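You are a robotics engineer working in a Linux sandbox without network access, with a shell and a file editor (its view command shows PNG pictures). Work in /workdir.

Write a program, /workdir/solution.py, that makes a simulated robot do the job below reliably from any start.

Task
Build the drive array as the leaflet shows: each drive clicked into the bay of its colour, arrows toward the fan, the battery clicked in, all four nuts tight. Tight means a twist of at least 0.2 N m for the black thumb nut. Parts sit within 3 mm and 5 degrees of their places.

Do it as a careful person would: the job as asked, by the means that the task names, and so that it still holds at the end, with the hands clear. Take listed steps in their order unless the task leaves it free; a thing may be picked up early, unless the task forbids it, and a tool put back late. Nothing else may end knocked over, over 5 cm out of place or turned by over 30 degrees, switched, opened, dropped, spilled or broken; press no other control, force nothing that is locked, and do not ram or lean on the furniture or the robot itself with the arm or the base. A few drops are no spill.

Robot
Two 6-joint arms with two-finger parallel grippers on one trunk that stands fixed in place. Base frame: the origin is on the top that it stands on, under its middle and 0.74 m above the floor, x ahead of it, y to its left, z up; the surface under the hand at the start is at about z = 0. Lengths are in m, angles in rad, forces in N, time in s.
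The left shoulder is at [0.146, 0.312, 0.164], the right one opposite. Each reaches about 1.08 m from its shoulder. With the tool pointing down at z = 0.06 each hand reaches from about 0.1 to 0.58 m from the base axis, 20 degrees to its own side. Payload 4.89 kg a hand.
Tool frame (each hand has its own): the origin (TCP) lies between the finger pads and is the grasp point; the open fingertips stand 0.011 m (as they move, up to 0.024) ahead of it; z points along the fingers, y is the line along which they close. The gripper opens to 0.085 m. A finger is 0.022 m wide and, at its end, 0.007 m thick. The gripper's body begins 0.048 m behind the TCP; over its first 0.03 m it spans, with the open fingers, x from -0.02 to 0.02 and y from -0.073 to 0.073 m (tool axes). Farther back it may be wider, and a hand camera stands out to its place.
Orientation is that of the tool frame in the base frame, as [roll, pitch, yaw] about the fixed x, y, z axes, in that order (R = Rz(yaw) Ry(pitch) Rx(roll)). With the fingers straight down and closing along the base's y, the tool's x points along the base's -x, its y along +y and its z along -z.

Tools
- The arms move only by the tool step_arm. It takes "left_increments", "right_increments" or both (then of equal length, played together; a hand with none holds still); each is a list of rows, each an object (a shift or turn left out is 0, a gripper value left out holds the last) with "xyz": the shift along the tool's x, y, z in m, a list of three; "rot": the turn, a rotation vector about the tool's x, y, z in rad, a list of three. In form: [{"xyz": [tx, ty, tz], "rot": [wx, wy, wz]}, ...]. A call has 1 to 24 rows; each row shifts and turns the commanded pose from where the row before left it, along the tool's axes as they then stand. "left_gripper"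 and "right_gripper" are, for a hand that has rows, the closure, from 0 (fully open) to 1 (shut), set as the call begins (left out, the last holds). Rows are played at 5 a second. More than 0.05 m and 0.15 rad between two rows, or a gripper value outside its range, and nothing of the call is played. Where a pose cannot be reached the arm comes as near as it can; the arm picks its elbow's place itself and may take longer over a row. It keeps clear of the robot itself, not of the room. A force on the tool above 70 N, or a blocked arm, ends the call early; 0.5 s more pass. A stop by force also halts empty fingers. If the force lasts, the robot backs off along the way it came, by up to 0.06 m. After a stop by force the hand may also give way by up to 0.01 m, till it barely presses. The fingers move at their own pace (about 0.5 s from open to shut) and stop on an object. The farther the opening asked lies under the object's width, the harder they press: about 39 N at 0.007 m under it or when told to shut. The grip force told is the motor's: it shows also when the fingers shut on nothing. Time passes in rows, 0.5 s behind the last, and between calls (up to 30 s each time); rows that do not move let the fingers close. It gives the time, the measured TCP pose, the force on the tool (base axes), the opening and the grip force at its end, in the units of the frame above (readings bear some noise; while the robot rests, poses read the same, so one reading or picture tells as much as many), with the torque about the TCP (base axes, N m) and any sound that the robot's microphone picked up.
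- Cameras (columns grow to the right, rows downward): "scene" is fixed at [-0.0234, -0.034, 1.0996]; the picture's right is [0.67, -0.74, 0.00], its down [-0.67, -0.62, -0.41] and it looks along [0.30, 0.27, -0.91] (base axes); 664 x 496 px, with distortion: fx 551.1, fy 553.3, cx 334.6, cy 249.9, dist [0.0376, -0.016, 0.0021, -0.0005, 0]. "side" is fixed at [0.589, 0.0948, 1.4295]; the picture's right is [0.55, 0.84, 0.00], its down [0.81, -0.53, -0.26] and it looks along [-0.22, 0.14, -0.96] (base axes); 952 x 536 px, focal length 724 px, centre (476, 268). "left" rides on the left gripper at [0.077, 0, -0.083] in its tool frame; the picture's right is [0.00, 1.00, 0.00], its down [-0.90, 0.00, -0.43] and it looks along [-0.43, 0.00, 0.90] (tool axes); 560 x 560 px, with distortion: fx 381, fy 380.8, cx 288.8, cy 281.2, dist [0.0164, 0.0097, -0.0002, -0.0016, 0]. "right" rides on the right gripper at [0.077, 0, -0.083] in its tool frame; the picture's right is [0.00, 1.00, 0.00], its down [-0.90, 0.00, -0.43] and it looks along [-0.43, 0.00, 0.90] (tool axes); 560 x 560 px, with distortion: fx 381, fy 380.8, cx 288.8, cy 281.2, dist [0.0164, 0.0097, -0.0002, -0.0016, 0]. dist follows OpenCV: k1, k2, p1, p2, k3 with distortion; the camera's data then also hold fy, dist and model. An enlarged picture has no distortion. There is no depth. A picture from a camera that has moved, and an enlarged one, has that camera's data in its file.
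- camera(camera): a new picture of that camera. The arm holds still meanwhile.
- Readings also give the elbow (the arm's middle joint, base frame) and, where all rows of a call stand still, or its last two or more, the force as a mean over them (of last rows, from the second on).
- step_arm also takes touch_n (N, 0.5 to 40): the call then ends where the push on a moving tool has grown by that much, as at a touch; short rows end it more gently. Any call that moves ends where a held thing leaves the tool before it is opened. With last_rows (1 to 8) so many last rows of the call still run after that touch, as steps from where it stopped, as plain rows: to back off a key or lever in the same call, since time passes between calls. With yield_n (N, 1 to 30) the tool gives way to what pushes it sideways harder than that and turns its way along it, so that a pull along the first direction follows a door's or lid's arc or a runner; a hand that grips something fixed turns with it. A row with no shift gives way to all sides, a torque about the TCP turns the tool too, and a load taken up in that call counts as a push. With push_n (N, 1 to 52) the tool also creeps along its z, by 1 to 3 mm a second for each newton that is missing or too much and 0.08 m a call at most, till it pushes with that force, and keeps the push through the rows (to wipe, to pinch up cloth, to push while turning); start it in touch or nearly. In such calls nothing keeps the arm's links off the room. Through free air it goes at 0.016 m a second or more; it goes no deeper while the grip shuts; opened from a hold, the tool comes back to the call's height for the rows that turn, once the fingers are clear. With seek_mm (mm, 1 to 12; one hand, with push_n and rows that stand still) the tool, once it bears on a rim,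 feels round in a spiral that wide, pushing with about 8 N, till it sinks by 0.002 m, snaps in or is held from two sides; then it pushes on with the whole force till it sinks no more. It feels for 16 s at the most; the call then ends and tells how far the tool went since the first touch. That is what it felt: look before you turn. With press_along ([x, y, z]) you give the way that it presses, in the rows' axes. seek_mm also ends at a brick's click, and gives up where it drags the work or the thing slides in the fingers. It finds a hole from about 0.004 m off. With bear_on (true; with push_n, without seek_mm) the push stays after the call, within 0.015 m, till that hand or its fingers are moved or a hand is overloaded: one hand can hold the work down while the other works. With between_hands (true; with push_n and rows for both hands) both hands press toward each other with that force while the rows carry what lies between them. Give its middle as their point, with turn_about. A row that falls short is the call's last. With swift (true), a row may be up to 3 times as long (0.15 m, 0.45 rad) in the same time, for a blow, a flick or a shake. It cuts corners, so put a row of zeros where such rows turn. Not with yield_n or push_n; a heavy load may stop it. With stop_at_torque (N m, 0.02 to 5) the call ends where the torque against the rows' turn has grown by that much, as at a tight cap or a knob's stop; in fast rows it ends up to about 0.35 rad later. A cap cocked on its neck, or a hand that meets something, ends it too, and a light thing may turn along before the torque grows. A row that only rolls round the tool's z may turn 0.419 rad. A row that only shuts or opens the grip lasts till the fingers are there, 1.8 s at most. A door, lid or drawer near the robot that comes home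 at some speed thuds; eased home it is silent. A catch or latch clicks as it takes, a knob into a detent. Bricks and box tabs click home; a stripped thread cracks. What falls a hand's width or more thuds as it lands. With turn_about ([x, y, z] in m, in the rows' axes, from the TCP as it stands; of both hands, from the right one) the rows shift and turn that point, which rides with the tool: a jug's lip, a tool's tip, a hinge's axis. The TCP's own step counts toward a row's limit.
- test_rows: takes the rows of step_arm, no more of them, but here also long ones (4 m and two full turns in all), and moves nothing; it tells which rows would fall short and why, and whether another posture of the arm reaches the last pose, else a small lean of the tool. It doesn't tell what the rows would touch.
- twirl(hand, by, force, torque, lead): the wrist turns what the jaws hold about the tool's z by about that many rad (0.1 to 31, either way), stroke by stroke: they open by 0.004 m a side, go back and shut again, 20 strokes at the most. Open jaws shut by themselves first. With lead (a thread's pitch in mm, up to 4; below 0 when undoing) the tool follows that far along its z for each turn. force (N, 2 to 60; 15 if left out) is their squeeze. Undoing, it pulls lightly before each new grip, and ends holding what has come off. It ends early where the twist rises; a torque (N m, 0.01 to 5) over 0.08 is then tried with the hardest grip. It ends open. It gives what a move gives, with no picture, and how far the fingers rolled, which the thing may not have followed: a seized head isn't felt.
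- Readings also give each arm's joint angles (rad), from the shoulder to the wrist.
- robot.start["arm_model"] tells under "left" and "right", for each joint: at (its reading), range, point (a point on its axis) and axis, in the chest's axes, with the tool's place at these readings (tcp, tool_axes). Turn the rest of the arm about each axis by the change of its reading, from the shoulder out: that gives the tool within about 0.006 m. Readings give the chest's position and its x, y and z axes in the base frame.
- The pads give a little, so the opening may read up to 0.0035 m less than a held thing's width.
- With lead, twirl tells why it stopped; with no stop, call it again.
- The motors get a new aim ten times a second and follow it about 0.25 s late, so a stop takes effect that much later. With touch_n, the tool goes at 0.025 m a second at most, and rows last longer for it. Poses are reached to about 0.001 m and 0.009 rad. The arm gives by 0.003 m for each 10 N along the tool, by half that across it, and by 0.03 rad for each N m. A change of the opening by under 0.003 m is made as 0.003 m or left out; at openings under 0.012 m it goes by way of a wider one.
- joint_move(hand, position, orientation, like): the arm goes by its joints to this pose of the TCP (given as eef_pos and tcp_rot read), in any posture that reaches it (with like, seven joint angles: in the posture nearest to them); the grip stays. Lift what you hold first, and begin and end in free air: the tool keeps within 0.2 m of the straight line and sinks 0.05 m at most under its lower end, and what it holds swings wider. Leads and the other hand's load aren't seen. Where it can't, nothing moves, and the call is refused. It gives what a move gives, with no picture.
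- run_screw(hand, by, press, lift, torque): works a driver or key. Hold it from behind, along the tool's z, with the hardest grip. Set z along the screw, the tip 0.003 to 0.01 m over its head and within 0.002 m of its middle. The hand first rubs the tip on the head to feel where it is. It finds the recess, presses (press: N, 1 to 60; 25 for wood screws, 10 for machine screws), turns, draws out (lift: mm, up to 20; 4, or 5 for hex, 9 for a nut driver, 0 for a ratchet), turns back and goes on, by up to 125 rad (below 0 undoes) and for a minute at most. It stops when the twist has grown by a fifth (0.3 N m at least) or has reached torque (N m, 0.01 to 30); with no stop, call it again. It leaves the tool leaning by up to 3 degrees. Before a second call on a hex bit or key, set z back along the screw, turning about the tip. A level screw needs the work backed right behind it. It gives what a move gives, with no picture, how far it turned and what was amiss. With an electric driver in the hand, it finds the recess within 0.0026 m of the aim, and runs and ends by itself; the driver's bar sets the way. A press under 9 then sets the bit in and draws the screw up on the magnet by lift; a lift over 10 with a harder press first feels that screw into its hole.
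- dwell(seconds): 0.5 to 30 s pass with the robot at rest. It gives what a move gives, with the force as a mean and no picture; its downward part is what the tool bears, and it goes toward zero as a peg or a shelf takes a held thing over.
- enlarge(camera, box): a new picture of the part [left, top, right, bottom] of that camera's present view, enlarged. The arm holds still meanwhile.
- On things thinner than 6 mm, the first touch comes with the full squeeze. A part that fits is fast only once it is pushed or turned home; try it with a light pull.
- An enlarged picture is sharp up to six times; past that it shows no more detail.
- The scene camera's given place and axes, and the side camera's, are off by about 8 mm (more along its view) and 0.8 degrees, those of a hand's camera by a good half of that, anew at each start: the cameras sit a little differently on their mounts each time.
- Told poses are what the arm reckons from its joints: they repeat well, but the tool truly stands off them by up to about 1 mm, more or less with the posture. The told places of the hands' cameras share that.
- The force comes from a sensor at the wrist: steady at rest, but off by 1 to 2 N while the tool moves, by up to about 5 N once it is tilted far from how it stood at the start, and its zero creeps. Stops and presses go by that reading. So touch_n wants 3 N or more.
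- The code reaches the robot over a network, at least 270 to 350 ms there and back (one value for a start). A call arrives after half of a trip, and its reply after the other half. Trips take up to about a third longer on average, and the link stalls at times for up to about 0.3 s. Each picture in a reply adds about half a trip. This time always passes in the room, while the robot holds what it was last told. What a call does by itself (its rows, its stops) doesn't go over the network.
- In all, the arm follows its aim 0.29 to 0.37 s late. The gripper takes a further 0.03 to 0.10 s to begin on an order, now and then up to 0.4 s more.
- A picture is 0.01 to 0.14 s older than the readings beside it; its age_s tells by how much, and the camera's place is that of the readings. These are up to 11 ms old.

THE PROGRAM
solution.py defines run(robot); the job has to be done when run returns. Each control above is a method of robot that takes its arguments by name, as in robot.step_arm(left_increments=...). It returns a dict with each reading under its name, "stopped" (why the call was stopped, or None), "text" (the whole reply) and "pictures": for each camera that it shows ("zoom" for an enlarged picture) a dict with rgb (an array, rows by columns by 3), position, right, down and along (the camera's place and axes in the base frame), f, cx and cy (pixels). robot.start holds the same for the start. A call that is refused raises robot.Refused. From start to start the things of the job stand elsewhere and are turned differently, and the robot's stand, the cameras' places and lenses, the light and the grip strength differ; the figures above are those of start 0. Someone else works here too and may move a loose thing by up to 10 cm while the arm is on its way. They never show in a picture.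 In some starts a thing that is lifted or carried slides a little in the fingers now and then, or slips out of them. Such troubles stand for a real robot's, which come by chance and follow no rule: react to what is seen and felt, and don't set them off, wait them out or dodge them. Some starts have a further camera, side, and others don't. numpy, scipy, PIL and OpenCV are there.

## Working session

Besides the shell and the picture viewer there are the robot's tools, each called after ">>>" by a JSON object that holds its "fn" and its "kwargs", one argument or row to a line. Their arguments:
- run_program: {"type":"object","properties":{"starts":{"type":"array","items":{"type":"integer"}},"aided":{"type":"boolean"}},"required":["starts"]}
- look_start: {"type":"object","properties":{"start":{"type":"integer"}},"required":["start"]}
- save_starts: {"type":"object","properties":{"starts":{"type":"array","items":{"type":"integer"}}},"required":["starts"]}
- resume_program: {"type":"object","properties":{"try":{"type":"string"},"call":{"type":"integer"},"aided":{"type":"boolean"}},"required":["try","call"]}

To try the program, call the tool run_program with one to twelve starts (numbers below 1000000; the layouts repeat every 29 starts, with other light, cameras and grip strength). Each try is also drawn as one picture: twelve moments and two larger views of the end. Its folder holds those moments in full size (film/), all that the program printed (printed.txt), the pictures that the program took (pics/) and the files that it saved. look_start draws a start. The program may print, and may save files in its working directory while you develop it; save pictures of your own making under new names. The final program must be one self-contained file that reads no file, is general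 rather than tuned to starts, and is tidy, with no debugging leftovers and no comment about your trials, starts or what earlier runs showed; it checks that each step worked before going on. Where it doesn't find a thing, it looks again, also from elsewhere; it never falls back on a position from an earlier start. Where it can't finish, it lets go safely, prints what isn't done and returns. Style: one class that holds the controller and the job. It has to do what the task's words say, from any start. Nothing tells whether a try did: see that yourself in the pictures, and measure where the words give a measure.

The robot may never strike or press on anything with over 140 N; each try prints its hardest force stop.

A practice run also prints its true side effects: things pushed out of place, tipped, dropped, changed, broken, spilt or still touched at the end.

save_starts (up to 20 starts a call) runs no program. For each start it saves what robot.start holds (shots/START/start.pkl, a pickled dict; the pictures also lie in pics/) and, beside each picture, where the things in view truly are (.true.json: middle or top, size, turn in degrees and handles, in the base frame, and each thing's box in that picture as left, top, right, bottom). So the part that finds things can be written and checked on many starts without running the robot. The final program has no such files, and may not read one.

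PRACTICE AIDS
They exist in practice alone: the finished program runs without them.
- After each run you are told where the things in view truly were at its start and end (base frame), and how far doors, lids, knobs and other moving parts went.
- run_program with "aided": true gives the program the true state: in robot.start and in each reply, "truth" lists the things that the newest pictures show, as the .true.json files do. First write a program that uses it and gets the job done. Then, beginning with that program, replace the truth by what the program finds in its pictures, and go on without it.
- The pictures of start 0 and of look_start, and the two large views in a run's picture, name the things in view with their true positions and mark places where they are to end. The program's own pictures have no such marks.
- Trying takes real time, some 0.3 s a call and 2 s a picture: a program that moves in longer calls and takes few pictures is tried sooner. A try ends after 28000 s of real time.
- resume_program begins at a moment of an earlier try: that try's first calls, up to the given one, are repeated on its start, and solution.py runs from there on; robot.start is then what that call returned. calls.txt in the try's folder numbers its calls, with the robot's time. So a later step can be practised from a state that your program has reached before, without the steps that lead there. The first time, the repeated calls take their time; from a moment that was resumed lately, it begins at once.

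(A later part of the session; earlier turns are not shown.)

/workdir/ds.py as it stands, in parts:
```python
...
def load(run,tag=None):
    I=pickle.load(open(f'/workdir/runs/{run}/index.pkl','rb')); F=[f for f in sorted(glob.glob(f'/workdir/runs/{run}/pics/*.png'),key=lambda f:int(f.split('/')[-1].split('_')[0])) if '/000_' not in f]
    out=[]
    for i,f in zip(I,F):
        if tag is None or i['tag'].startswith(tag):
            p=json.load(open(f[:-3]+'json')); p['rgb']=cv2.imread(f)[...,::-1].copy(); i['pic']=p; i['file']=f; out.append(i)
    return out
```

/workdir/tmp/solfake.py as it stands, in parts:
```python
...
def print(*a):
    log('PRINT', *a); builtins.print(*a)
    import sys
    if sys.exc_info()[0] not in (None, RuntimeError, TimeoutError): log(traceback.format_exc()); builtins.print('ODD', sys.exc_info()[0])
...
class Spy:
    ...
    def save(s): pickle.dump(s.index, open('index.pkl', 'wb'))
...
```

View /workdir/v/ps.png

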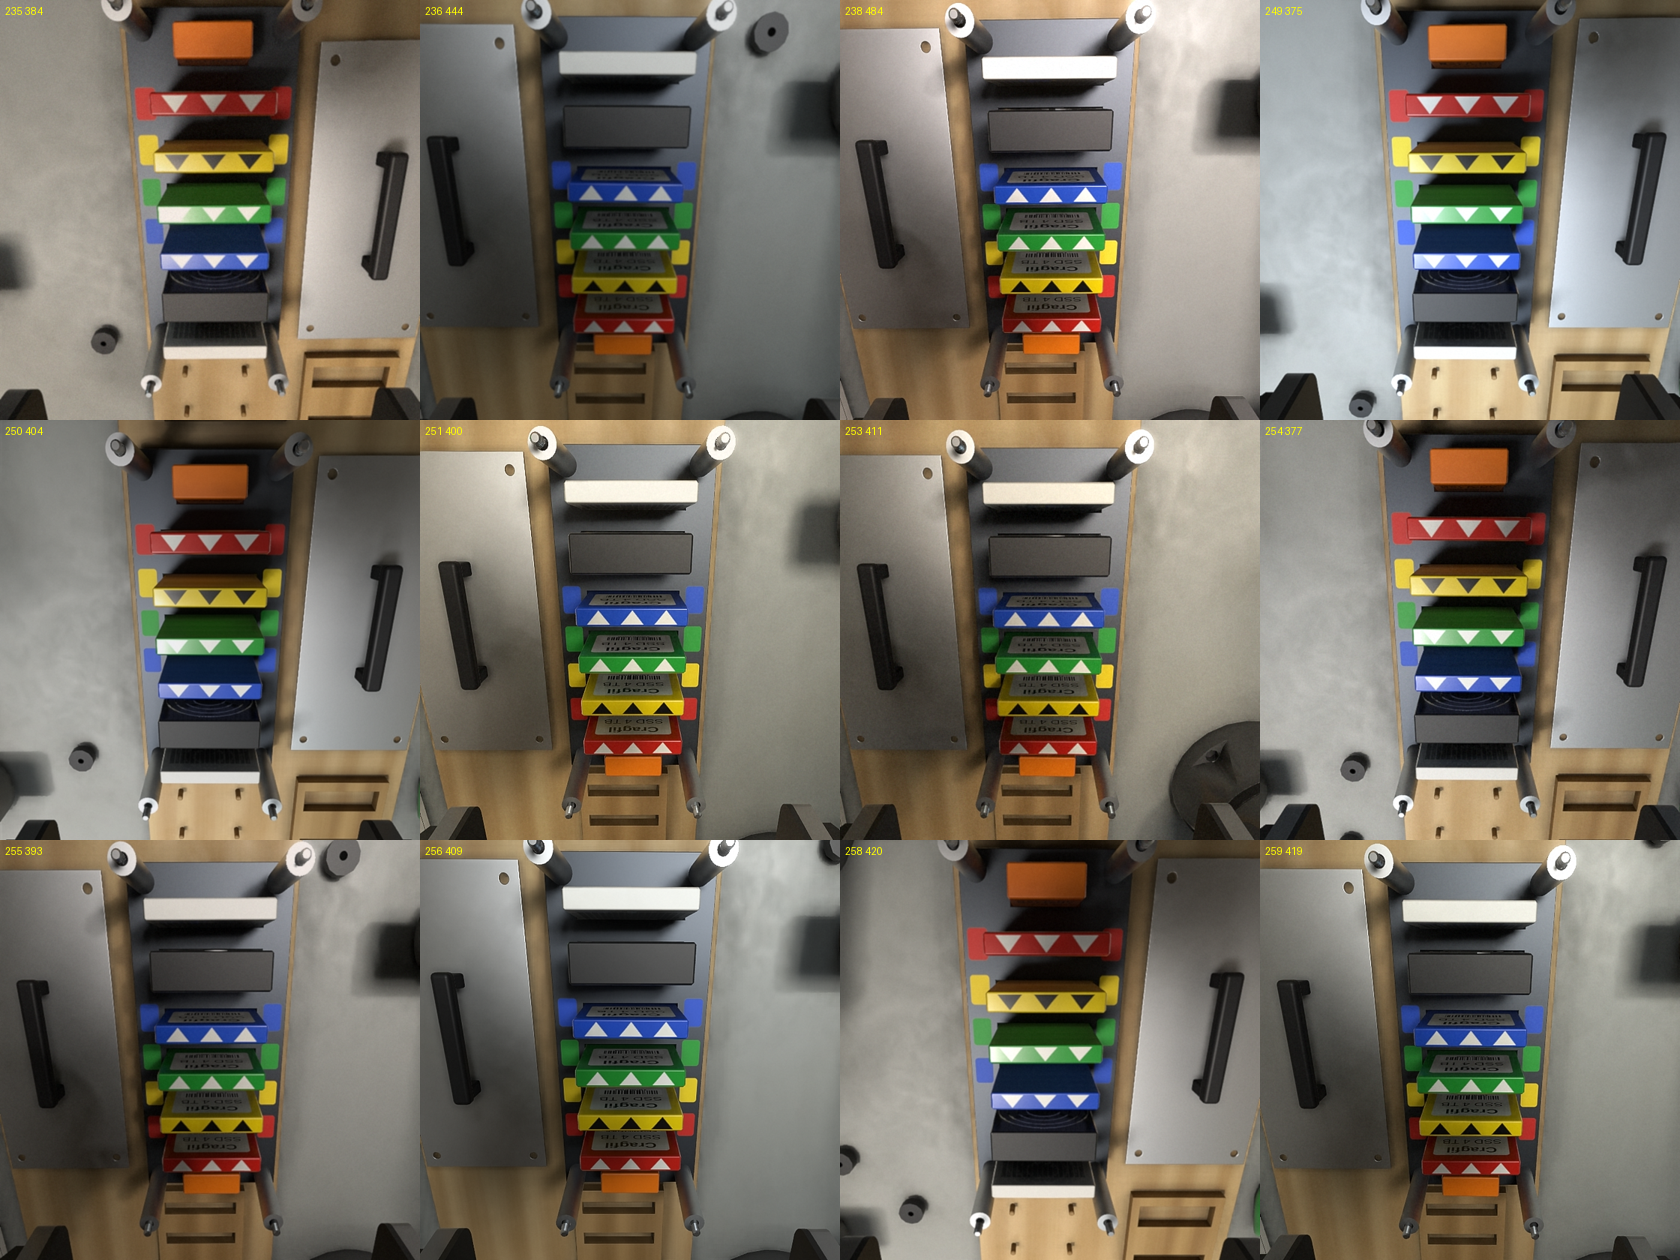

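>>> {"fn": "run_program", "kwargs": {
  "starts": [237,240,252,257,260,1019,5831,29021,87026,290009,580022,870013]
}}

```text
start 237: the program ran to its end; ended at 1641 s after 537 calls; force stops 0; side effects: none; picture: runs/029_start237/film.png
truly, at the start (base frame, m): black fan cassette middle [0.425, 0.045, 0.058], turned -90.0 degrees; white dust filter middle [0.425, -0.015, 0.062], turned -90.0 degrees; silver top plate middle [0.428, 0.24, 0.029], turned -90.0 degrees; silver sleeve middle [0.245, 0.05, 0.052], turned -90.0 degrees; silver sleeve middle [0.245, -0.005, 0.052], turned -90.0 degrees; silver sleeve middle [0.31, 0.05, 0.052], turned -90.0 degrees; silver sleeve middle [0.31, -0.005, 0.052], turned -90.0 degrees; red drive middle [0.29, 0.5, 0.061], turned -90.0 degrees; yellow drive middle [0.29, 0.42, 0.061], turned -90.0 degrees; green drive middle [0.29, 0.54, 0.061], turned -90.0 degrees; blue drive middle [0.29, 0.46, 0.061], turned -90.0 degrees; orange battery middle [0.462, 0.539, 0.045], turned 45.0 degrees; black thumb nut middle [0.119, 0.105, 0.008], turned 45.0 degrees; black thumb nut middle [0.252, -0.091, 0.017], turned 138.0 degrees; black thumb nut middle [0.337, -0.117, 0.01], turned -94.0 degrees; black thumb nut middle [0.15, -0.097, 0.008], turned -120.0 degrees
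truly, at the end (base frame, m): black fan cassette middle [0.275, 0.176, 0.068], turned -90.0 degrees; white dust filter middle [0.275, 0.142, 0.072], turned -90.0 degrees; silver top plate middle [0.275, 0.241, 0.151], turned -90.0 degrees; silver sleeve middle [0.325, 0.119, 0.088], turned -91.0 degrees; silver sleeve middle [0.326, 0.363, 0.088], turned -37.0 degrees; silver sleeve middle [0.226, 0.363, 0.088], turned -25.0 degrees; silver sleeve middle [0.225, 0.119, 0.088], turned -78.0 degrees; red drive middle [0.276, 0.314, 0.071], turned -90.0 degrees; yellow drive middle [0.276, 0.281, 0.071], turned -90.0 degrees; green drive middle [0.276, 0.248, 0.071], turned -91.0 degrees; blue drive middle [0.276, 0.215, 0.071], turned -90.0 degrees; orange battery middle [0.277, 0.35, 0.055], turned 90.0 degrees; black thumb nut middle [0.327, 0.362, 0.143], turned 75.0 degrees; black thumb nut middle [0.225, 0.119, 0.143], turned 123.0 degrees; black thumb nut middle [0.227, 0.363, 0.143], turned -116.0 degrees; black thumb nut middle [0.325, 0.118, 0.143], turned -130.0 degrees
The drive array is built.

start 240: the program ran to its end; ended at 1612 s after 540 calls; force stops 0; side effects: none; picture: runs/029_start240/film.png
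truly, at the start (base frame, m): black fan cassette middle [0.375, -0.105, 0.058], turned -90.0 degrees; white dust filter middle [0.375, -0.165, 0.062], turned -90.0 degrees; silver top plate middle [0.378, 0.09, 0.029], turned -90.0 degrees; silver sleeve middle [0.195, -0.1, 0.052], turned -90.0 degrees; silver sleeve middle [0.195, -0.155, 0.052], turned -90.0 degrees; silver sleeve middle [0.26, -0.1, 0.052], turned -90.0 degrees; silver sleeve middle [0.26, -0.155, 0.052], turned -90.0 degrees; red drive middle [0.24, 0.35, 0.061], turned -90.0 degrees; yellow drive middle [0.24, 0.27, 0.061], turned -90.0 degrees; green drive middle [0.24, 0.39, 0.061], turned -90.0 degrees; blue drive middle [0.24, 0.31, 0.061], turned -90.0 degrees; orange battery middle [0.349, 0.355, 0.045], turned 47.0 degrees; black thumb nut middle [0.118, -0.068, 0.008], turned 6.0 degrees; black thumb nut middle [0.28, -0.264, 0.008], turned -140.0 degrees; black thumb nut middle [0.049, -0.196, 0.008], turned -47.0 degrees; black thumb nut middle [0.36, -0.232, 0.017], turned -49.0 degrees
truly, at the end (base frame, m): black fan cassette middle [0.226, 0.026, 0.068], turned -90.0 degrees; white dust filter middle [0.226, -0.009, 0.072], turned -90.0 degrees; silver top plate middle [0.226, 0.09, 0.151], turned -90.0 degrees; silver sleeve middle [0.175, -0.032, 0.088], turned -96.0 degrees; silver sleeve middle [0.176, 0.212, 0.088], turned -65.0 degrees; silver sleeve middle [0.276, 0.211, 0.088], turned -67.0 degrees; silver sleeve middle [0.275, -0.033, 0.088], turned -78.0 degrees; red drive middle [0.226, 0.164, 0.071], turned -90.0 degrees; yellow drive middle [0.226, 0.131, 0.071], turned -90.0 degrees; green drive middle [0.226, 0.098, 0.071], turned -90.0 degrees; blue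 drive middle [0.226, 0.065, 0.071], turned -90.0 degrees; black thumb nut middle [0.177, 0.212, 0.143], turned -13.0 degrees; black thumb nut middle [0.176, -0.032, 0.143], turned -111.0 degrees; black thumb nut middle [0.276, -0.032, 0.143], turned -61.0 degrees; black thumb nut middle [0.277, 0.212, 0.143], turned -23.0 degrees; drive chassis middle [0.226, 0.09, 0.078], turned -90.0 degrees
The drive array is built.

start 252: the program ran to its end; ended at 1925 s after 676 calls; force stops 0; side effects: none; picture: runs/029_start252/film.png
truly, at the start (base frame, m): black fan cassette middle [0.425, 0.045, 0.058], turned -90.0 degrees; white dust filter middle [0.425, -0.015, 0.062], turned -90.0 degrees; silver top plate middle [0.428, 0.24, 0.029], turned -90.0 degrees; silver sleeve middle [0.245, 0.05, 0.052], turned -90.0 degrees; silver sleeve middle [0.245, -0.005, 0.052], turned -90.0 degrees; silver sleeve middle [0.31, 0.05, 0.052], turned -90.0 degrees; silver sleeve middle [0.31, -0.005, 0.052], turned -90.0 degrees; red drive middle [0.29, 0.5, 0.061], turned -90.0 degrees; yellow drive middle [0.29, 0.42, 0.061], turned -90.0 degrees; green drive middle [0.29, 0.54, 0.061], turned -90.0 degrees; blue drive middle [0.29, 0.46, 0.061], turned -90.0 degrees; orange battery middle [0.377, 0.496, 0.045], turned -159.0 degrees; black thumb nut middle [0.04, 0.088, 0.008], turned -125.0 degrees; black thumb nut middle [0.224, -0.068, 0.017], turned 38.0 degrees; black thumb nut middle [0.311, -0.118, 0.008], turned -109.0 degrees; black thumb nut middle [0.234, -0.152, 0.012], turned 83.0 degrees
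truly, at the end (base frame, m): black fan cassette middle [0.277, 0.176, 0.068], turned -90.0 degrees; white dust filter middle [0.277, 0.141, 0.072], turned -90.0 degrees; silver top plate middle [0.277, 0.24, 0.151], turned -90.0 degrees; silver sleeve middle [0.327, 0.363, 0.088], turned -40.0 degrees; silver sleeve middle [0.227, 0.363, 0.088], turned 23.0 degrees; silver sleeve middle [0.226, 0.119, 0.088], turned -112.0 degrees; silver sleeve middle [0.327, 0.118, 0.088], turned -95.0 degrees; red drive middle [0.277, 0.314, 0.071], turned -90.0 degrees; yellow drive middle [0.277, 0.281, 0.071], turned -90.0 degrees; green drive middle [0.277, 0.248, 0.071], turned -91.0 degrees; blue drive middle [0.277, 0.215, 0.071], turned -90.0 degrees; orange battery middle [0.277, 0.35, 0.055], turned -90.0 degrees; black thumb nut middle [0.226, 0.118, 0.143], turned 29.0 degrees; black thumb nut middle [0.327, 0.362, 0.143], turned -67.0 degrees; black thumb nut middle [0.227, 0.362, 0.143], turned 65.0 degrees; drive chassis middle [0.277, 0.24, 0.078], turned -90.0 degrees
sleeve: it slipped out of the fingers
The drive array is built.

start 257: the program ran to its end; ended at 1606 s after 523 calls; force stops 0; side effects: none; picture: runs/029_start257/film.png
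truly, at the start (base frame, m): black fan cassette middle [0.425, -0.105, 0.058], turned -90.0 degrees; white dust filter middle [0.425, -0.165, 0.062], turned -90.0 degrees; silver top plate middle [0.428, 0.09, 0.029], turned -90.0 degrees; silver sleeve middle [0.245, -0.1, 0.052], turned -90.0 degrees; silver sleeve middle [0.245, -0.155, 0.052], turned -90.0 degrees; silver sleeve middle [0.31, -0.1, 0.052], turned -90.0 degrees; silver sleeve middle [0.31, -0.155, 0.052], turned -90.0 degrees; red drive middle [0.29, 0.35, 0.061], turned -90.0 degrees; yellow drive middle [0.29, 0.27, 0.061], turned -90.0 degrees; green drive middle [0.29, 0.39, 0.061], turned -90.0 degrees; blue drive middle [0.29, 0.31, 0.061], turned -90.0 degrees; orange battery middle [0.462, 0.321, 0.045], turned 136.0 degrees; black thumb nut middle [0.314, -0.228, 0.017], turned -159.0 degrees; black thumb nut middle [0.124, -0.194, 0.008], turned 91.0 degrees; black thumb nut middle [0.375, -0.236, 0.017], turned 25.0 degrees; black thumb nut middle [0.353, -0.115, 0.017], turned -36.0 degrees
truly, at the end (base frame, m): black fan cassette middle [0.276, 0.027, 0.068], turned -90.0 degrees; white dust filter middle [0.276, -0.008, 0.072], turned -90.0 degrees; silver top plate middle [0.276, 0.091, 0.151], turned -90.0 degrees; silver sleeve middle [0.226, -0.031, 0.088], turned -70.0 degrees; silver sleeve middle [0.326, 0.213, 0.088], turned -39.0 degrees; silver sleeve middle [0.226, 0.213, 0.088], turned -44.0 degrees; silver sleeve middle [0.326, -0.031, 0.088], turned -81.0 degrees; red drive middle [0.276, 0.165, 0.071], turned -90.0 degrees; yellow drive middle [0.276, 0.132, 0.071], turned -90.0 degrees; green drive middle [0.276, 0.099, 0.071], turned -90.0 degrees; blue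 drive middle [0.276, 0.066, 0.071], turned -90.0 degrees; orange battery middle [0.276, 0.201, 0.055], turned 90.0 degrees; black thumb nut middle [0.326, -0.031, 0.143], turned 171.0 degrees; black thumb nut middle [0.326, 0.213, 0.143], turned 90.0 degrees; black thumb nut middle [0.226, -0.031, 0.143], turned -11.0 degrees; black thumb nut middle [0.226, 0.213, 0.143], turned -60.0 degrees
The drive array is built.

start 260: the program ran to its end; ended at 1625 s after 526 calls; force stops 0; side effects: none; picture: runs/029_start260/film.png
truly, at the start (base frame, m): black fan cassette middle [0.375, -0.105, 0.058], turned -90.0 degrees; white dust filter middle [0.375, -0.165, 0.062], turned -90.0 degrees; silver top plate middle [0.378, 0.09, 0.029], turned -90.0 degrees; silver sleeve middle [0.195, -0.1, 0.052], turned -90.0 degrees; silver sleeve middle [0.195, -0.155, 0.052], turned -90.0 degrees; silver sleeve middle [0.26, -0.1, 0.052], turned -90.0 degrees; silver sleeve middle [0.26, -0.155, 0.052], turned -90.0 degrees; red drive middle [0.24, 0.35, 0.061], turned -90.0 degrees; yellow drive middle [0.24, 0.27, 0.061], turned -90.0 degrees; green drive middle [0.24, 0.39, 0.061], turned -90.0 degrees; blue drive middle [0.24, 0.31, 0.061], turned -90.0 degrees; orange battery middle [0.368, 0.388, 0.045], turned -99.0 degrees; black thumb nut middle [0.212, -0.26, 0.01], turned -78.0 degrees; black thumb nut middle [0.116, -0.143, 0.008], turned 26.0 degrees; black thumb nut middle [0.274, -0.235, 0.017], turned 59.0 degrees; black thumb nut middle [0.375, -0.215, 0.017], turned -90.0 degrees
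truly, at the end (base frame, m): black fan cassette middle [0.228, 0.026, 0.068], turned -90.0 degrees; white dust filter middle [0.228, -0.008, 0.072], turned -90.0 degrees; silver top plate middle [0.229, 0.091, 0.151], turned -90.0 degrees; silver sleeve middle [0.278, 0.213, 0.088], turned -65.0 degrees; silver sleeve middle [0.178, 0.212, 0.088], turned -41.0 degrees; silver sleeve middle [0.279, -0.032, 0.088], turned -67.0 degrees; silver sleeve middle [0.178, -0.032, 0.088], turned -68.0 degrees; red drive middle [0.228, 0.164, 0.071], turned -90.0 degrees; yellow drive middle [0.228, 0.131, 0.071], turned -90.0 degrees; green drive middle [0.228, 0.098, 0.071], turned -90.0 degrees; blue drive middle [0.228, 0.065, 0.071], turned -90.0 degrees; orange battery middle [0.228, 0.2, 0.055], turned -90.0 degrees; black thumb nut middle [0.178, 0.212, 0.143], turned -71.0 degrees; black thumb nut middle [0.178, -0.032, 0.143], turned 0.0 degrees; black thumb nut middle [0.278, -0.032, 0.143], turned 61.0 degrees; black thumb nut middle [0.278, 0.212, 0.143], turned -74.0 degrees
The drive array is built.

start 1019: the program ran to its end; ended at 1854 s after 632 calls; force stops 0; side effects: none; picture: runs/029_start1019/film.png
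truly, at the start (base frame, m): black fan cassette middle [0.392, -0.304, 0.031], turned 163.0 degrees; white dust filter middle [0.375, -0.165, 0.062], turned -90.0 degrees; silver top plate middle [0.378, 0.09, 0.029], turned -90.0 degrees; silver sleeve middle [0.195, -0.1, 0.052], turned -90.0 degrees; silver sleeve middle [0.195, -0.155, 0.052], turned -90.0 degrees; silver sleeve middle [0.26, -0.1, 0.052], turned -90.0 degrees; silver sleeve middle [0.26, -0.155, 0.052], turned -90.0 degrees; red drive middle [0.24, 0.35, 0.061], turned -90.0 degrees; yellow drive middle [0.24, 0.27, 0.061], turned -90.0 degrees; green drive middle [0.24, 0.39, 0.061], turned -90.0 degrees; blue drive middle [0.24, 0.31, 0.061], turned -90.0 degrees; orange battery middle [0.334, 0.269, 0.045], turned -39.0 degrees; black thumb nut middle [0.019, -0.165, 0.008], turned 151.0 degrees; black thumb nut middle [0.296, -0.206, 0.017], turned -80.0 degrees; black thumb nut middle [0.107, -0.166, 0.008], turned -79.0 degrees; black thumb nut middle [0.113, -0.04, 0.008], turned 57.0 degrees
truly, at the end (base frame, m): black fan cassette middle [0.226, 0.026, 0.068], turned -90.0 degrees; white dust filter middle [0.226, -0.008, 0.072], turned -90.0 degrees; silver top plate middle [0.227, 0.091, 0.151], turned -90.0 degrees; silver sleeve middle [0.277, 0.212, 0.088], turned -67.0 degrees; silver sleeve middle [0.177, 0.213, 0.088], turned -54.0 degrees; silver sleeve middle [0.276, -0.032, 0.088], turned -67.0 degrees; silver sleeve middle [0.176, -0.031, 0.088], turned -69.0 degrees; red drive middle [0.227, 0.165, 0.071], turned -90.0 degrees; yellow drive middle [0.227, 0.132, 0.071], turned -90.0 degrees; green drive middle [0.227, 0.099, 0.071], turned -90.0 degrees; blue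 drive middle [0.227, 0.066, 0.071], turned -90.0 degrees; black thumb nut middle [0.177, 0.213, 0.143], turned 118.0 degrees; black thumb nut middle [0.276, -0.032, 0.143], turned -99.0 degrees; black thumb nut middle [0.176, -0.031, 0.143], turned -93.0 degrees; black thumb nut middle [0.277, 0.212, 0.143], turned 96.0 degrees; drive chassis middle [0.227, 0.091, 0.078], turned -90.0 degrees
The drive array is built.

start 5831: the program ran to its end; ended at 1657 s after 539 calls; force stops 0; side effects: none; picture: runs/029_start5831/film.png
truly, at the start (base frame, m): black fan cassette middle [0.375, -0.105, 0.058], turned -90.0 degrees; white dust filter middle [0.375, -0.165, 0.062], turned -90.0 degrees; silver top plate middle [0.378, 0.09, 0.029], turned -90.0 degrees; silver sleeve middle [0.195, -0.1, 0.052], turned -90.0 degrees; silver sleeve middle [0.195, -0.155, 0.052], turned -90.0 degrees; silver sleeve middle [0.26, -0.1, 0.052], turned -90.0 degrees; silver sleeve middle [0.26, -0.155, 0.052], turned -90.0 degrees; red drive middle [0.24, 0.35, 0.061], turned -90.0 degrees; yellow drive middle [0.24, 0.27, 0.061], turned -90.0 degrees; green drive middle [0.24, 0.39, 0.061], turned -90.0 degrees; blue drive middle [0.24, 0.31, 0.061], turned -90.0 degrees; orange battery middle [0.323, 0.326, 0.045], turned 71.0 degrees; black thumb nut middle [0.298, -0.111, 0.017], turned -88.0 degrees; black thumb nut middle [0.025, -0.171, 0.008], turned 66.0 degrees; black thumb nut middle [0.253, -0.235, 0.017], turned 26.0 degrees; black thumb nut middle [0.382, -0.27, 0.01], turned 173.0 degrees
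truly, at the end (base frame, m): black fan cassette middle [0.228, 0.026, 0.068], turned -90.0 degrees; white dust filter middle [0.228, -0.008, 0.072], turned -90.0 degrees; silver top plate middle [0.228, 0.09, 0.151], turned -90.0 degrees; silver sleeve middle [0.177, 0.211, 0.088], turned -67.0 degrees; silver sleeve middle [0.178, -0.032, 0.088], turned -70.0 degrees; silver sleeve middle [0.278, -0.032, 0.088], turned -68.0 degrees; silver sleeve middle [0.277, 0.212, 0.088], turned -20.0 degrees; red drive middle [0.227, 0.164, 0.071], turned -90.0 degrees; yellow drive middle [0.227, 0.131, 0.071], turned -90.0 degrees; green drive middle [0.227, 0.098, 0.071], turned -90.0 degrees; blue drive middle [0.228, 0.065, 0.071], turned -90.0 degrees; orange battery middle [0.227, 0.2, 0.055], turned 90.0 degrees; black thumb nut middle [0.177, 0.212, 0.143], turned -60.0 degrees; black thumb nut middle [0.178, -0.032, 0.143], turned 61.0 degrees; black thumb nut middle [0.278, -0.032, 0.143], turned 36.0 degrees; black thumb nut middle [0.277, 0.212, 0.143], turned -178.0 degrees
The drive array is built.

start 29021: the program ran to its end; ended at 1874 s after 655 calls; force stops 0; side effects: none; picture: runs/029_start29021/film.png
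truly, at the start (base frame, m): black fan cassette middle [0.085, 0.059, 0.049], turned -6.0 degrees; white dust filter middle [0.425, -0.015, 0.062], turned -90.0 degrees; silver top plate middle [0.428, 0.24, 0.029], turned -90.0 degrees; silver sleeve middle [0.245, 0.05, 0.052], turned -90.0 degrees; silver sleeve middle [0.245, -0.005, 0.052], turned -90.0 degrees; silver sleeve middle [0.31, 0.05, 0.052], turned -90.0 degrees; silver sleeve middle [0.31, -0.005, 0.052], turned -90.0 degrees; red drive middle [0.29, 0.5, 0.061], turned -90.0 degrees; yellow drive middle [0.29, 0.42, 0.061], turned -90.0 degrees; green drive middle [0.29, 0.54, 0.061], turned -90.0 degrees; blue drive middle [0.29, 0.46, 0.061], turned -90.0 degrees; orange battery middle [0.449, 0.476, 0.045], turned -51.0 degrees; black thumb nut middle [0.145, 0.056, 0.008], turned -72.0 degrees; black thumb nut middle [0.312, -0.095, 0.017], turned 101.0 degrees; black thumb nut middle [0.246, -0.078, 0.017], turned -18.0 degrees; black thumb nut middle [0.079, -0.116, 0.008], turned -167.0 degrees
truly, at the end (base frame, m): black fan cassette middle [0.277, 0.176, 0.068], turned 90.0 degrees; white dust filter middle [0.276, 0.141, 0.072], turned -90.0 degrees; silver top plate middle [0.277, 0.24, 0.151], turned -90.0 degrees; silver sleeve middle [0.227, 0.118, 0.088], turned -86.0 degrees; silver sleeve middle [0.326, 0.362, 0.088], turned -22.0 degrees; silver sleeve middle [0.326, 0.119, 0.088], turned -90.0 degrees; silver sleeve middle [0.226, 0.361, 0.088], turned -21.0 degrees; red drive middle [0.276, 0.314, 0.071], turned -90.0 degrees; yellow drive middle [0.276, 0.281, 0.071], turned -90.0 degrees; green drive middle [0.276, 0.248, 0.071], turned -90.0 degrees; blue drive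 middle [0.276, 0.215, 0.071], turned -90.0 degrees; orange battery middle [0.276, 0.35, 0.055], turned 90.0 degrees; black thumb nut middle [0.327, 0.118, 0.143], turned -96.0 degrees; black thumb nut middle [0.326, 0.362, 0.143], turned 128.0 degrees; black thumb nut middle [0.227, 0.118, 0.143], turned -31.0 degrees; black thumb nut middle [0.226, 0.362, 0.143], turned 172.0 degrees
nut: the fingers did not get hold of it
The drive array is built.

start 87026: the program ran to its end; ended at 1696 s after 553 calls; force stops 0; side effects: none; picture: runs/029_start87026/film.png
truly, at the start (base frame, m): black fan cassette middle [0.472, -0.087, 0.058], turned -170.0 degrees; white dust filter middle [0.425, -0.015, 0.062], turned -90.0 degrees; silver top plate middle [0.428, 0.24, 0.029], turned -90.0 degrees; silver sleeve middle [0.245, 0.05, 0.052], turned -90.0 degrees; silver sleeve middle [0.245, -0.005, 0.052], turned -90.0 degrees; silver sleeve middle [0.31, 0.05, 0.052], turned -90.0 degrees; silver sleeve middle [0.31, -0.005, 0.052], turned -90.0 degrees; red drive middle [0.29, 0.5, 0.061], turned -90.0 degrees; yellow drive middle [0.29, 0.42, 0.061], turned -90.0 degrees; green drive middle [0.29, 0.54, 0.061], turned -90.0 degrees; blue drive middle [0.29, 0.46, 0.061], turned -90.0 degrees; orange battery middle [0.387, 0.493, 0.045], turned 157.0 degrees; black thumb nut middle [0.066, 0.106, 0.008], turned -24.0 degrees; black thumb nut middle [0.132, 0.043, 0.008], turned 148.0 degrees; black thumb nut middle [0.364, -0.091, 0.017], turned -139.0 degrees; black thumb nut middle [0.21, -0.099, 0.017], turned 75.0 degrees
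truly, at the end (base frame, m): black fan cassette middle [0.278, 0.175, 0.068], turned -90.0 degrees; white dust filter middle [0.277, 0.141, 0.072], turned -90.0 degrees; silver top plate middle [0.277, 0.241, 0.151], turned -90.0 degrees; silver sleeve middle [0.328, 0.118, 0.088], turned -82.0 degrees; silver sleeve middle [0.327, 0.362, 0.088], turned -22.0 degrees; silver sleeve middle [0.228, 0.362, 0.088], turned -67.0 degrees; silver sleeve middle [0.227, 0.118, 0.088], turned -89.0 degrees; red drive middle [0.277, 0.314, 0.071], turned -90.0 degrees; yellow drive middle [0.277, 0.281, 0.071], turned -90.0 degrees; green drive middle [0.277, 0.248, 0.071], turned -90.0 degrees; blue drive middle [0.277, 0.215, 0.071], turned -90.0 degrees; orange battery middle [0.278, 0.35, 0.055], turned -90.0 degrees; black thumb nut middle [0.227, 0.362, 0.143], turned -56.0 degrees; black thumb nut middle [0.327, 0.362, 0.143], turned 123.0 degrees; black thumb nut middle [0.327, 0.118, 0.143], turned -147.0 degrees; black thumb nut middle [0.227, 0.118, 0.143], turned 49.0 degrees
The drive array is built.

start 290009: the program ran to its end; ended at 1861 s after 637 calls; force stops 0; side effects: none; picture: runs/029_start290009/film.png
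truly, at the start (base frame, m): black fan cassette middle [0.303, -0.1, 0.058], turned -7.0 degrees; white dust filter middle [0.375, -0.165, 0.062], turned -90.0 degrees; silver top plate middle [0.378, 0.09, 0.029], turned -90.0 degrees; silver sleeve middle [0.195, -0.1, 0.052], turned -90.0 degrees; silver sleeve middle [0.195, -0.155, 0.052], turned -90.0 degrees; silver sleeve middle [0.26, -0.1, 0.052], turned -90.0 degrees; silver sleeve middle [0.26, -0.155, 0.052], turned -90.0 degrees; red drive middle [0.24, 0.35, 0.061], turned -90.0 degrees; yellow drive middle [0.24, 0.27, 0.061], turned -90.0 degrees; green drive middle [0.24, 0.39, 0.061], turned -90.0 degrees; blue drive middle [0.24, 0.31, 0.061], turned -90.0 degrees; orange battery middle [0.396, 0.29, 0.045], turned 161.0 degrees; black thumb nut middle [0.098, -0.223, 0.008], turned -139.0 degrees; black thumb nut middle [0.274, -0.235, 0.017], turned 148.0 degrees; black thumb nut middle [0.374, -0.265, 0.013], turned -177.0 degrees; black thumb nut middle [0.197, -0.242, 0.017], turned 10.0 degrees
truly, at the end (base frame, m): black fan cassette middle [0.226, 0.025, 0.068], turned -90.0 degrees; silver top plate middle [0.226, 0.089, 0.151], turned -90.0 degrees; silver sleeve middle [0.276, -0.034, 0.088], turned -87.0 degrees; silver sleeve middle [0.177, 0.211, 0.088], turned -68.0 degrees; silver sleeve middle [0.176, -0.033, 0.088], turned -69.0 degrees; red drive middle [0.227, 0.163, 0.071], turned -91.0 degrees; yellow drive middle [0.227, 0.13, 0.071], turned -90.0 degrees; green drive middle [0.227, 0.097, 0.071], turned -90.0 degrees; blue drive middle [0.227, 0.064, 0.071], turned -90.0 degrees; orange battery middle [0.227, 0.199, 0.055], turned 90.0 degrees; black thumb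 nut middle [0.277, 0.211, 0.143], turned -97.0 degrees; black thumb nut middle [0.276, -0.033, 0.143], turned 147.0 degrees; black thumb nut middle [0.177, 0.211, 0.143], turned 20.0 degrees; drive chassis middle [0.227, 0.089, 0.078], turned -90.0 degrees; drive parts board middle [0.3, 0.09, 0.013], turned -90.0 degrees; drive array leaflet middle [0.561, 0.285, 0.133], turned -90.0 degrees
plate: the fingers met something on their way down
The drive array is built.

start 580022: the program ran to its end; ended at 1657 s after 537 calls; force stops 0; side effects: none; picture: runs/029_start580022/film.png
truly, at the start (base frame, m): black fan cassette middle [0.341, -0.13, 0.058], turned 148.0 degrees; white dust filter middle [0.425, -0.065, 0.062], turned -90.0 degrees; silver top plate middle [0.428, 0.19, 0.029], turned -90.0 degrees; silver sleeve middle [0.245, 0.0, 0.052], turned -90.0 degrees; silver sleeve middle [0.245, -0.055, 0.052], turned -90.0 degrees; silver sleeve middle [0.31, 0.0, 0.052], turned -90.0 degrees; silver sleeve middle [0.31, -0.055, 0.052], turned -90.0 degrees; red drive middle [0.29, 0.45, 0.061], turned -90.0 degrees; yellow drive middle [0.29, 0.37, 0.061], turned -90.0 degrees; green drive middle [0.29, 0.49, 0.061], turned -90.0 degrees; blue drive middle [0.29, 0.41, 0.061], turned -90.0 degrees; orange battery middle [0.428, 0.483, 0.045], turned -126.0 degrees; black thumb nut middle [0.23, -0.17, 0.013], turned 54.0 degrees; black thumb nut middle [0.155, 0.028, 0.008], turned 171.0 degrees; black thumb nut middle [0.137, -0.08, 0.008], turned 1.0 degrees; black thumb nut middle [0.464, -0.126, 0.017], turned -114.0 degrees
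truly, at the end (base frame, m): black fan cassette middle [0.276, 0.126, 0.068], turned 90.0 degrees; white dust filter middle [0.276, 0.091, 0.072], turned -91.0 degrees; silver top plate middle [0.277, 0.19, 0.151], turned -90.0 degrees; silver sleeve middle [0.327, 0.312, 0.088], turned -39.0 degrees; silver sleeve middle [0.326, 0.068, 0.088], turned -67.0 degrees; silver sleeve middle [0.227, 0.312, 0.088], turned -67.0 degrees; silver sleeve middle [0.225, 0.069, 0.088], turned -97.0 degrees; red drive middle [0.277, 0.264, 0.071], turned -90.0 degrees; yellow drive middle [0.277, 0.231, 0.071], turned -90.0 degrees; green drive middle [0.276, 0.198, 0.071], turned -90.0 degrees; blue drive middle [0.276, 0.165, 0.071], turned -91.0 degrees; orange battery middle [0.277, 0.3, 0.055], turned -90.0 degrees; black thumb nut middle [0.227, 0.312, 0.143], turned 111.0 degrees; black thumb nut middle [0.325, 0.068, 0.143], turned 178.0 degrees; black thumb nut middle [0.327, 0.312, 0.143], turned 34.0 degrees; black thumb nut middle [0.225, 0.068, 0.143], turned -149.0 degrees
The drive array is built.

start 870013: the program ran to its end; ended at 1637 s after 547 calls; force stops 0; side effects: none; picture: runs/029_start870013/film.png
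truly, at the start (base frame, m): black fan cassette middle [0.375, -0.105, 0.058], turned -90.0 degrees; white dust filter middle [0.375, -0.165, 0.062], turned -90.0 degrees; silver top plate middle [0.378, 0.09, 0.029], turned -90.0 degrees; silver sleeve middle [0.195, -0.1, 0.052], turned -90.0 degrees; silver sleeve middle [0.195, -0.155, 0.052], turned -90.0 degrees; silver sleeve middle [0.26, -0.1, 0.052], turned -90.0 degrees; silver sleeve middle [0.26, -0.155, 0.052], turned -90.0 degrees; red drive middle [0.24, 0.35, 0.061], turned -90.0 degrees; yellow drive middle [0.24, 0.27, 0.061], turned -90.0 degrees; green drive middle [0.24, 0.39, 0.061], turned -90.0 degrees; blue drive middle [0.24, 0.31, 0.061], turned -90.0 degrees; orange battery middle [0.324, 0.367, 0.045], turned 175.0 degrees; black thumb nut middle [0.145, -0.214, 0.01], turned 114.0 degrees; black thumb nut middle [0.037, -0.205, 0.008], turned -90.0 degrees; black thumb nut middle [0.286, -0.249, 0.017], turned 38.0 degrees; black thumb nut middle [0.353, -0.268, 0.01], turned 87.0 degrees
truly, at the end (base frame, m): black fan cassette middle [0.228, 0.026, 0.068], turned -90.0 degrees; white dust filter middle [0.228, -0.008, 0.072], turned -90.0 degrees; silver top plate middle [0.228, 0.09, 0.151], turned -90.0 degrees; silver sleeve middle [0.278, 0.212, 0.088], turned -67.0 degrees; silver sleeve middle [0.178, 0.212, 0.088], turned -51.0 degrees; silver sleeve middle [0.177, -0.031, 0.088], turned -67.0 degrees; silver sleeve middle [0.277, -0.032, 0.088], turned -67.0 degrees; red drive middle [0.228, 0.164, 0.071], turned -90.0 degrees; yellow drive middle [0.228, 0.131, 0.071], turned -90.0 degrees; green drive middle [0.228, 0.098, 0.071], turned -90.0 degrees; blue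 drive middle [0.227, 0.065, 0.071], turned -90.0 degrees; orange battery middle [0.228, 0.2, 0.055], turned 90.0 degrees; black thumb nut middle [0.178, 0.212, 0.143], turned 126.0 degrees; black thumb nut middle [0.277, -0.032, 0.143], turned -92.0 degrees; black thumb nut middle [0.278, 0.212, 0.143], turned 63.0 degrees; black thumb nut middle [0.177, -0.032, 0.143], turned 70.0 degrees
The drive array is built.
```

```bash
cd /workdir
python - <<'E'
import json,glob,re,os
from PIL import Image,ImageDraw
W=260
S=Image.new('RGB',(5*W,4*W))
for k,s in enumerate((240,252,1019,290009)):
    d=f'runs/029_start{s}'
    tw=[int(l.split()[0]) for l in open(d+'/calls.txt') if 'twirl' in l]
    pick=None
    for j in sorted(glob.glob(d+'/pics/*_zoom.json')):
        n=int(j.split('/')[-1][:3]); c=json.load(open(j)); p=c['position']
        if 250<n<tw[0] and 0.402<p[2]<0.413 and c['along'][2]>-0.93 and p[0]<0.3: pick=j.replace('.json','.png')
    last=[a for a,b in zip(tw,tw[1:]+[9999]) if b-a>12]
    pics=[pick]+[f'{d}/pics/{n+2:03d}_zoom.png' for n in last]
    print(s,tw,last)
    for i,f in enumerate(pics[:5]):
        im=Image.open(f).convert('RGB').resize((W,W)); ImageDraw.Draw(im).text((5,5),f'{s} {f[-12:-9]}',fill=(255,255,0)); S.paste(im,(i*W,k*W))
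S.save('v/ps.png')
E
cmp solution.py tmp/solution_028.py && cmp solution.py runs/029_start240/solution.py && echo same; cat runs/028_start*/printed.txt runs/029_start*/printed.txt | sort | uniq -c
```

```text
240 [402, 406, 412, 443, 449, 453, 482, 487, 493, 527, 531, 536] [412, 453, 493, 536]
same
     24 The drive array is built.
      1 blue: it slipped out of the fingers
      1 fan: it slipped out of the fingers
      1 green: it slipped out of the fingers
      4 nut: it is not where it was
      1 nut: it slipped out of the fingers
      1 nut: the fingers did not get hold of it
      1 plate: the fingers met something on their way down
      1 red: it slipped out of the fingers
      1 sleeve: it slipped out of the fingers
Traceback (most recent call last):
  File "<stdin>", line 16, in <module>
    fp = builtins.open(filename, "rb")
FileNotFoundError: [Errno 2] No such file or directory: 'runs/029_start240/pics/414_zoom.png'
```

View /workdir/v/ps.png

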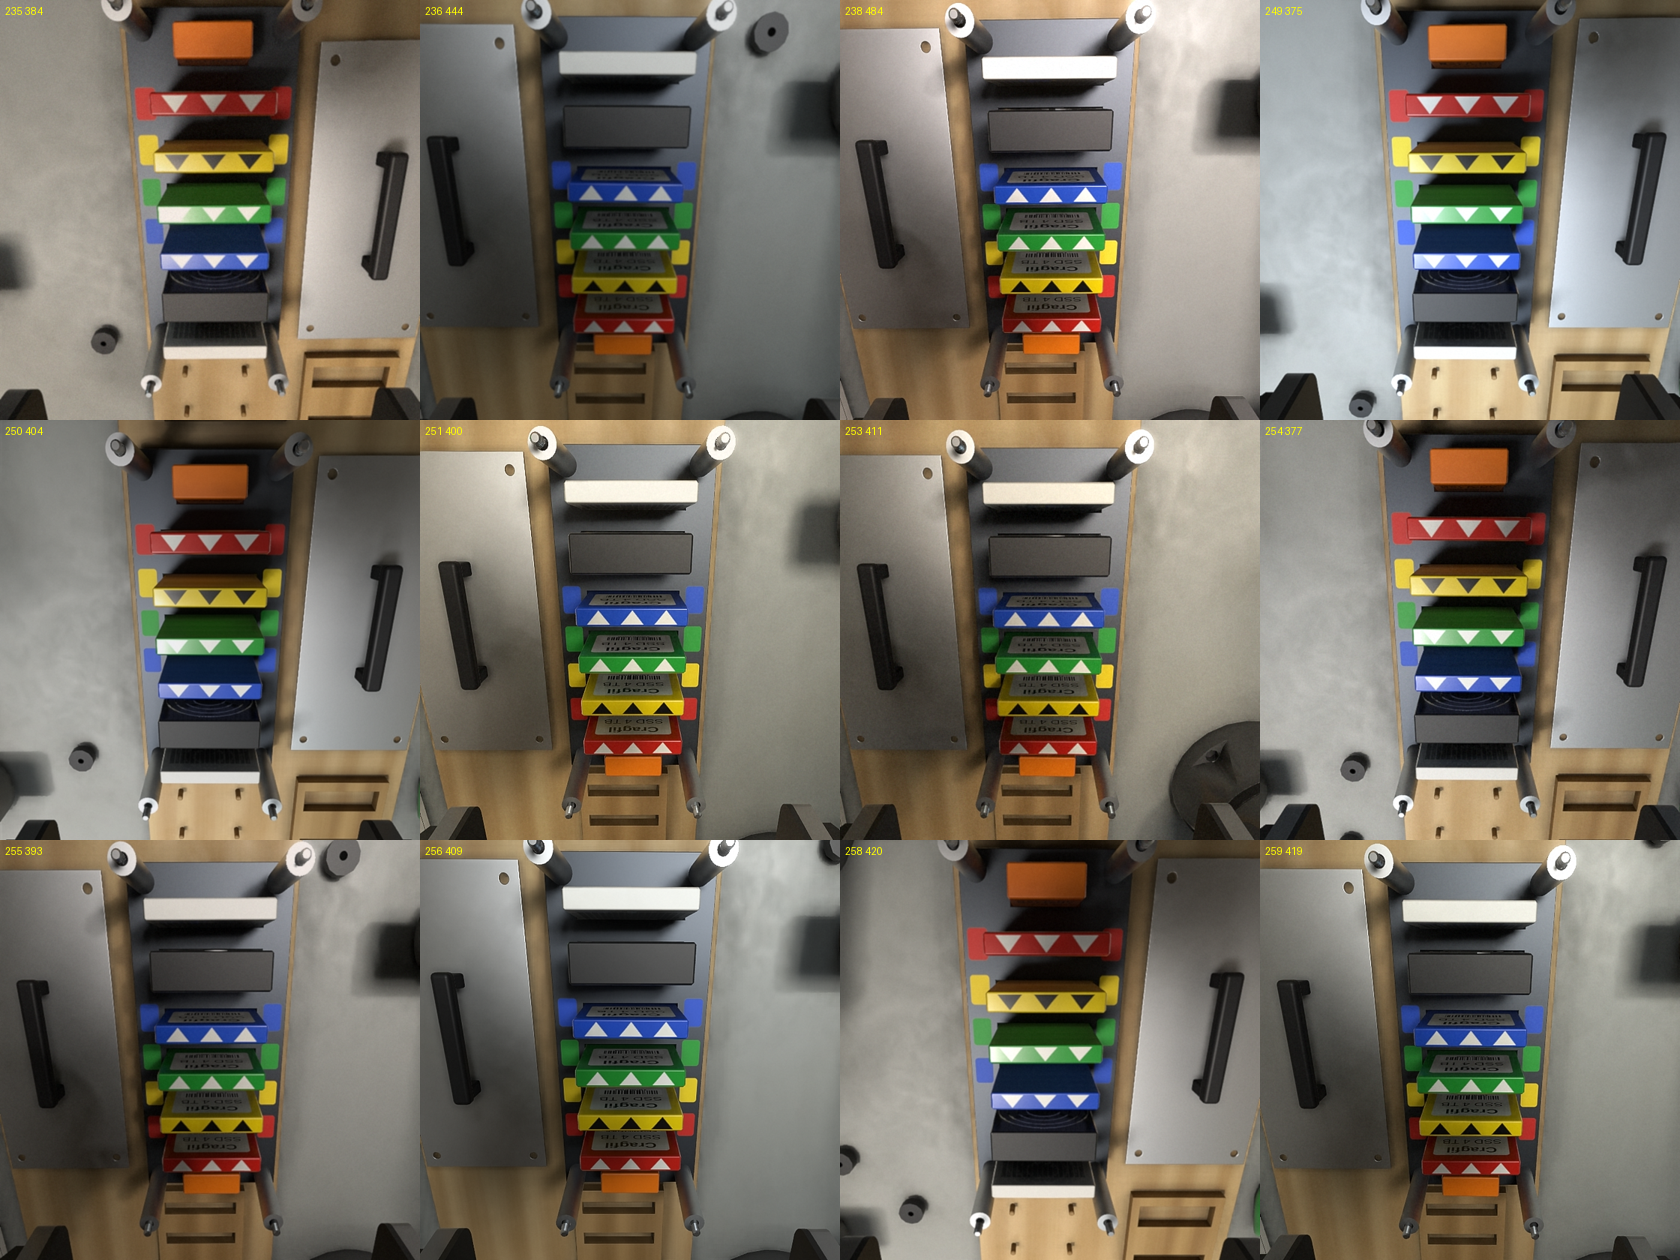

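```bash
cd /workdir; python - <<'E'
import json,glob
import numpy as np
from PIL import Image,ImageDraw
W=240
S=Image.new('RGB',(5*W,4*W))
for k,s in enumerate((240,252,1019,290009)):
    d=f'runs/029_start{s}'
    P=sorted((int(j.split('/')[-1].split('_')[0]),j,json.load(open(j))) for j in glob.glob(d+'/pics/*_zoom.json'))
    nuts={}
    for n,j,c in P:
        p,a=np.array(c['position']),np.array(c['along'])
        if n>400 and 0.262<p[2]<0.272 and a[2]<-0.8:
            spot=p+a*(0.143-p[2])/a[2]
            key=next((q for q in nuts if np.linalg.norm(np.array(q)-spot[:2])<0.04),tuple(spot[:2].round(3)))
            nuts.setdefault(key,[]).append((n,j))
    nuts={q:v for q,v in nuts.items() if len(v)>=2}
    first=min(v[0][0] for v in nuts.values())
    pick=[j for n,j,c in P if 250<n<first and 0.402<c['position'][2]<0.413 and c['along'][2]>-0.93 and c['position'][0]<0.3][-1]
    print(s,{q:[n for n,_ in v] for q,v in nuts.items()})
    for i,f in enumerate([pick]+[v[-1][1] for v in nuts.values()][:4]):
        im=Image.open(f.replace('.json','.png')).convert('RGB').resize((W,W)); ImageDraw.Draw(im).text((5,5),f'{s} {f[-13:-10]}',fill=(255,255,0)); S.paste(im,(i*W,k*W))
S.save('v/ps2.png')
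E
```

```text
240 {(np.float64(0.173), np.float64(0.228)): [452, 457, 463], (np.float64(0.278), np.float64(0.229)): [496, 503, 507], (np.float64(0.191), np.float64(-0.047)): [533, 544, 550], (np.float64(0.293), np.float64(-0.037)): [586, 590, 596]}Traceback (most recent call last):
  File "<stdin>", line 18, in <module>
IndexError: list index out of range
```

View /workdir/v/ps2.png

```text
The path /workdir/v/ps2.png does not exist. Please provide a valid path.
```

```bash
cd /workdir && cmp solution.py tmp/solution_028.py && echo same && wc -l solution.py && for s in 240 252 1019 290009; do echo "== $s"; ls runs/029_start$s | head -20; ls runs/029_start$s/film; tail -5 runs/029_start$s/printed.txt; ls runs/029_start$s/pics | wc -l; done
```

```text
same
1720 solution.py
== 240
calls.txt
film
film.png
pics
printed.txt
solution.py
00_0s.png
01_35s.png
02_71s.png
03_160s.png
04_230s.png
05_324s.png
06_455s.png
07_632s.png
08_893s.png
09_1183s.png
10_1413s.png
11_1612s.png
The drive array is built.
214
== 252
calls.txt
film
film.png
pics
printed.txt
solution.py
00_0s.png
01_53s.png
02_88s.png
03_181s.png
04_281s.png
05_387s.png
06_616s.png
07_801s.png
08_1040s.png
09_1342s.png
10_1625s.png
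11_1925s.png
sleeve: it slipped out of the fingers
The drive array is built.
264
== 1019
calls.txt
film
film.png
pics
printed.txt
solution.py
00_0s.png
01_37s.png
02_117s.png
03_169s.png
04_262s.png
05_362s.png
06_561s.png
07_791s.png
08_1040s.png
09_1272s.png
10_1649s.png
11_1854s.png
The drive array is built.
248
== 290009
calls.txt
film
film.png
pics
printed.txt
solution.py
00_0s.png
01_38s.png
02_114s.png
03_165s.png
04_268s.png
05_377s.png
06_609s.png
07_838s.png
08_1063s.png
09_1293s.png
10_1640s.png
11_1861s.png
plate: the fingers met something on their way down
The drive array is built.
250
```

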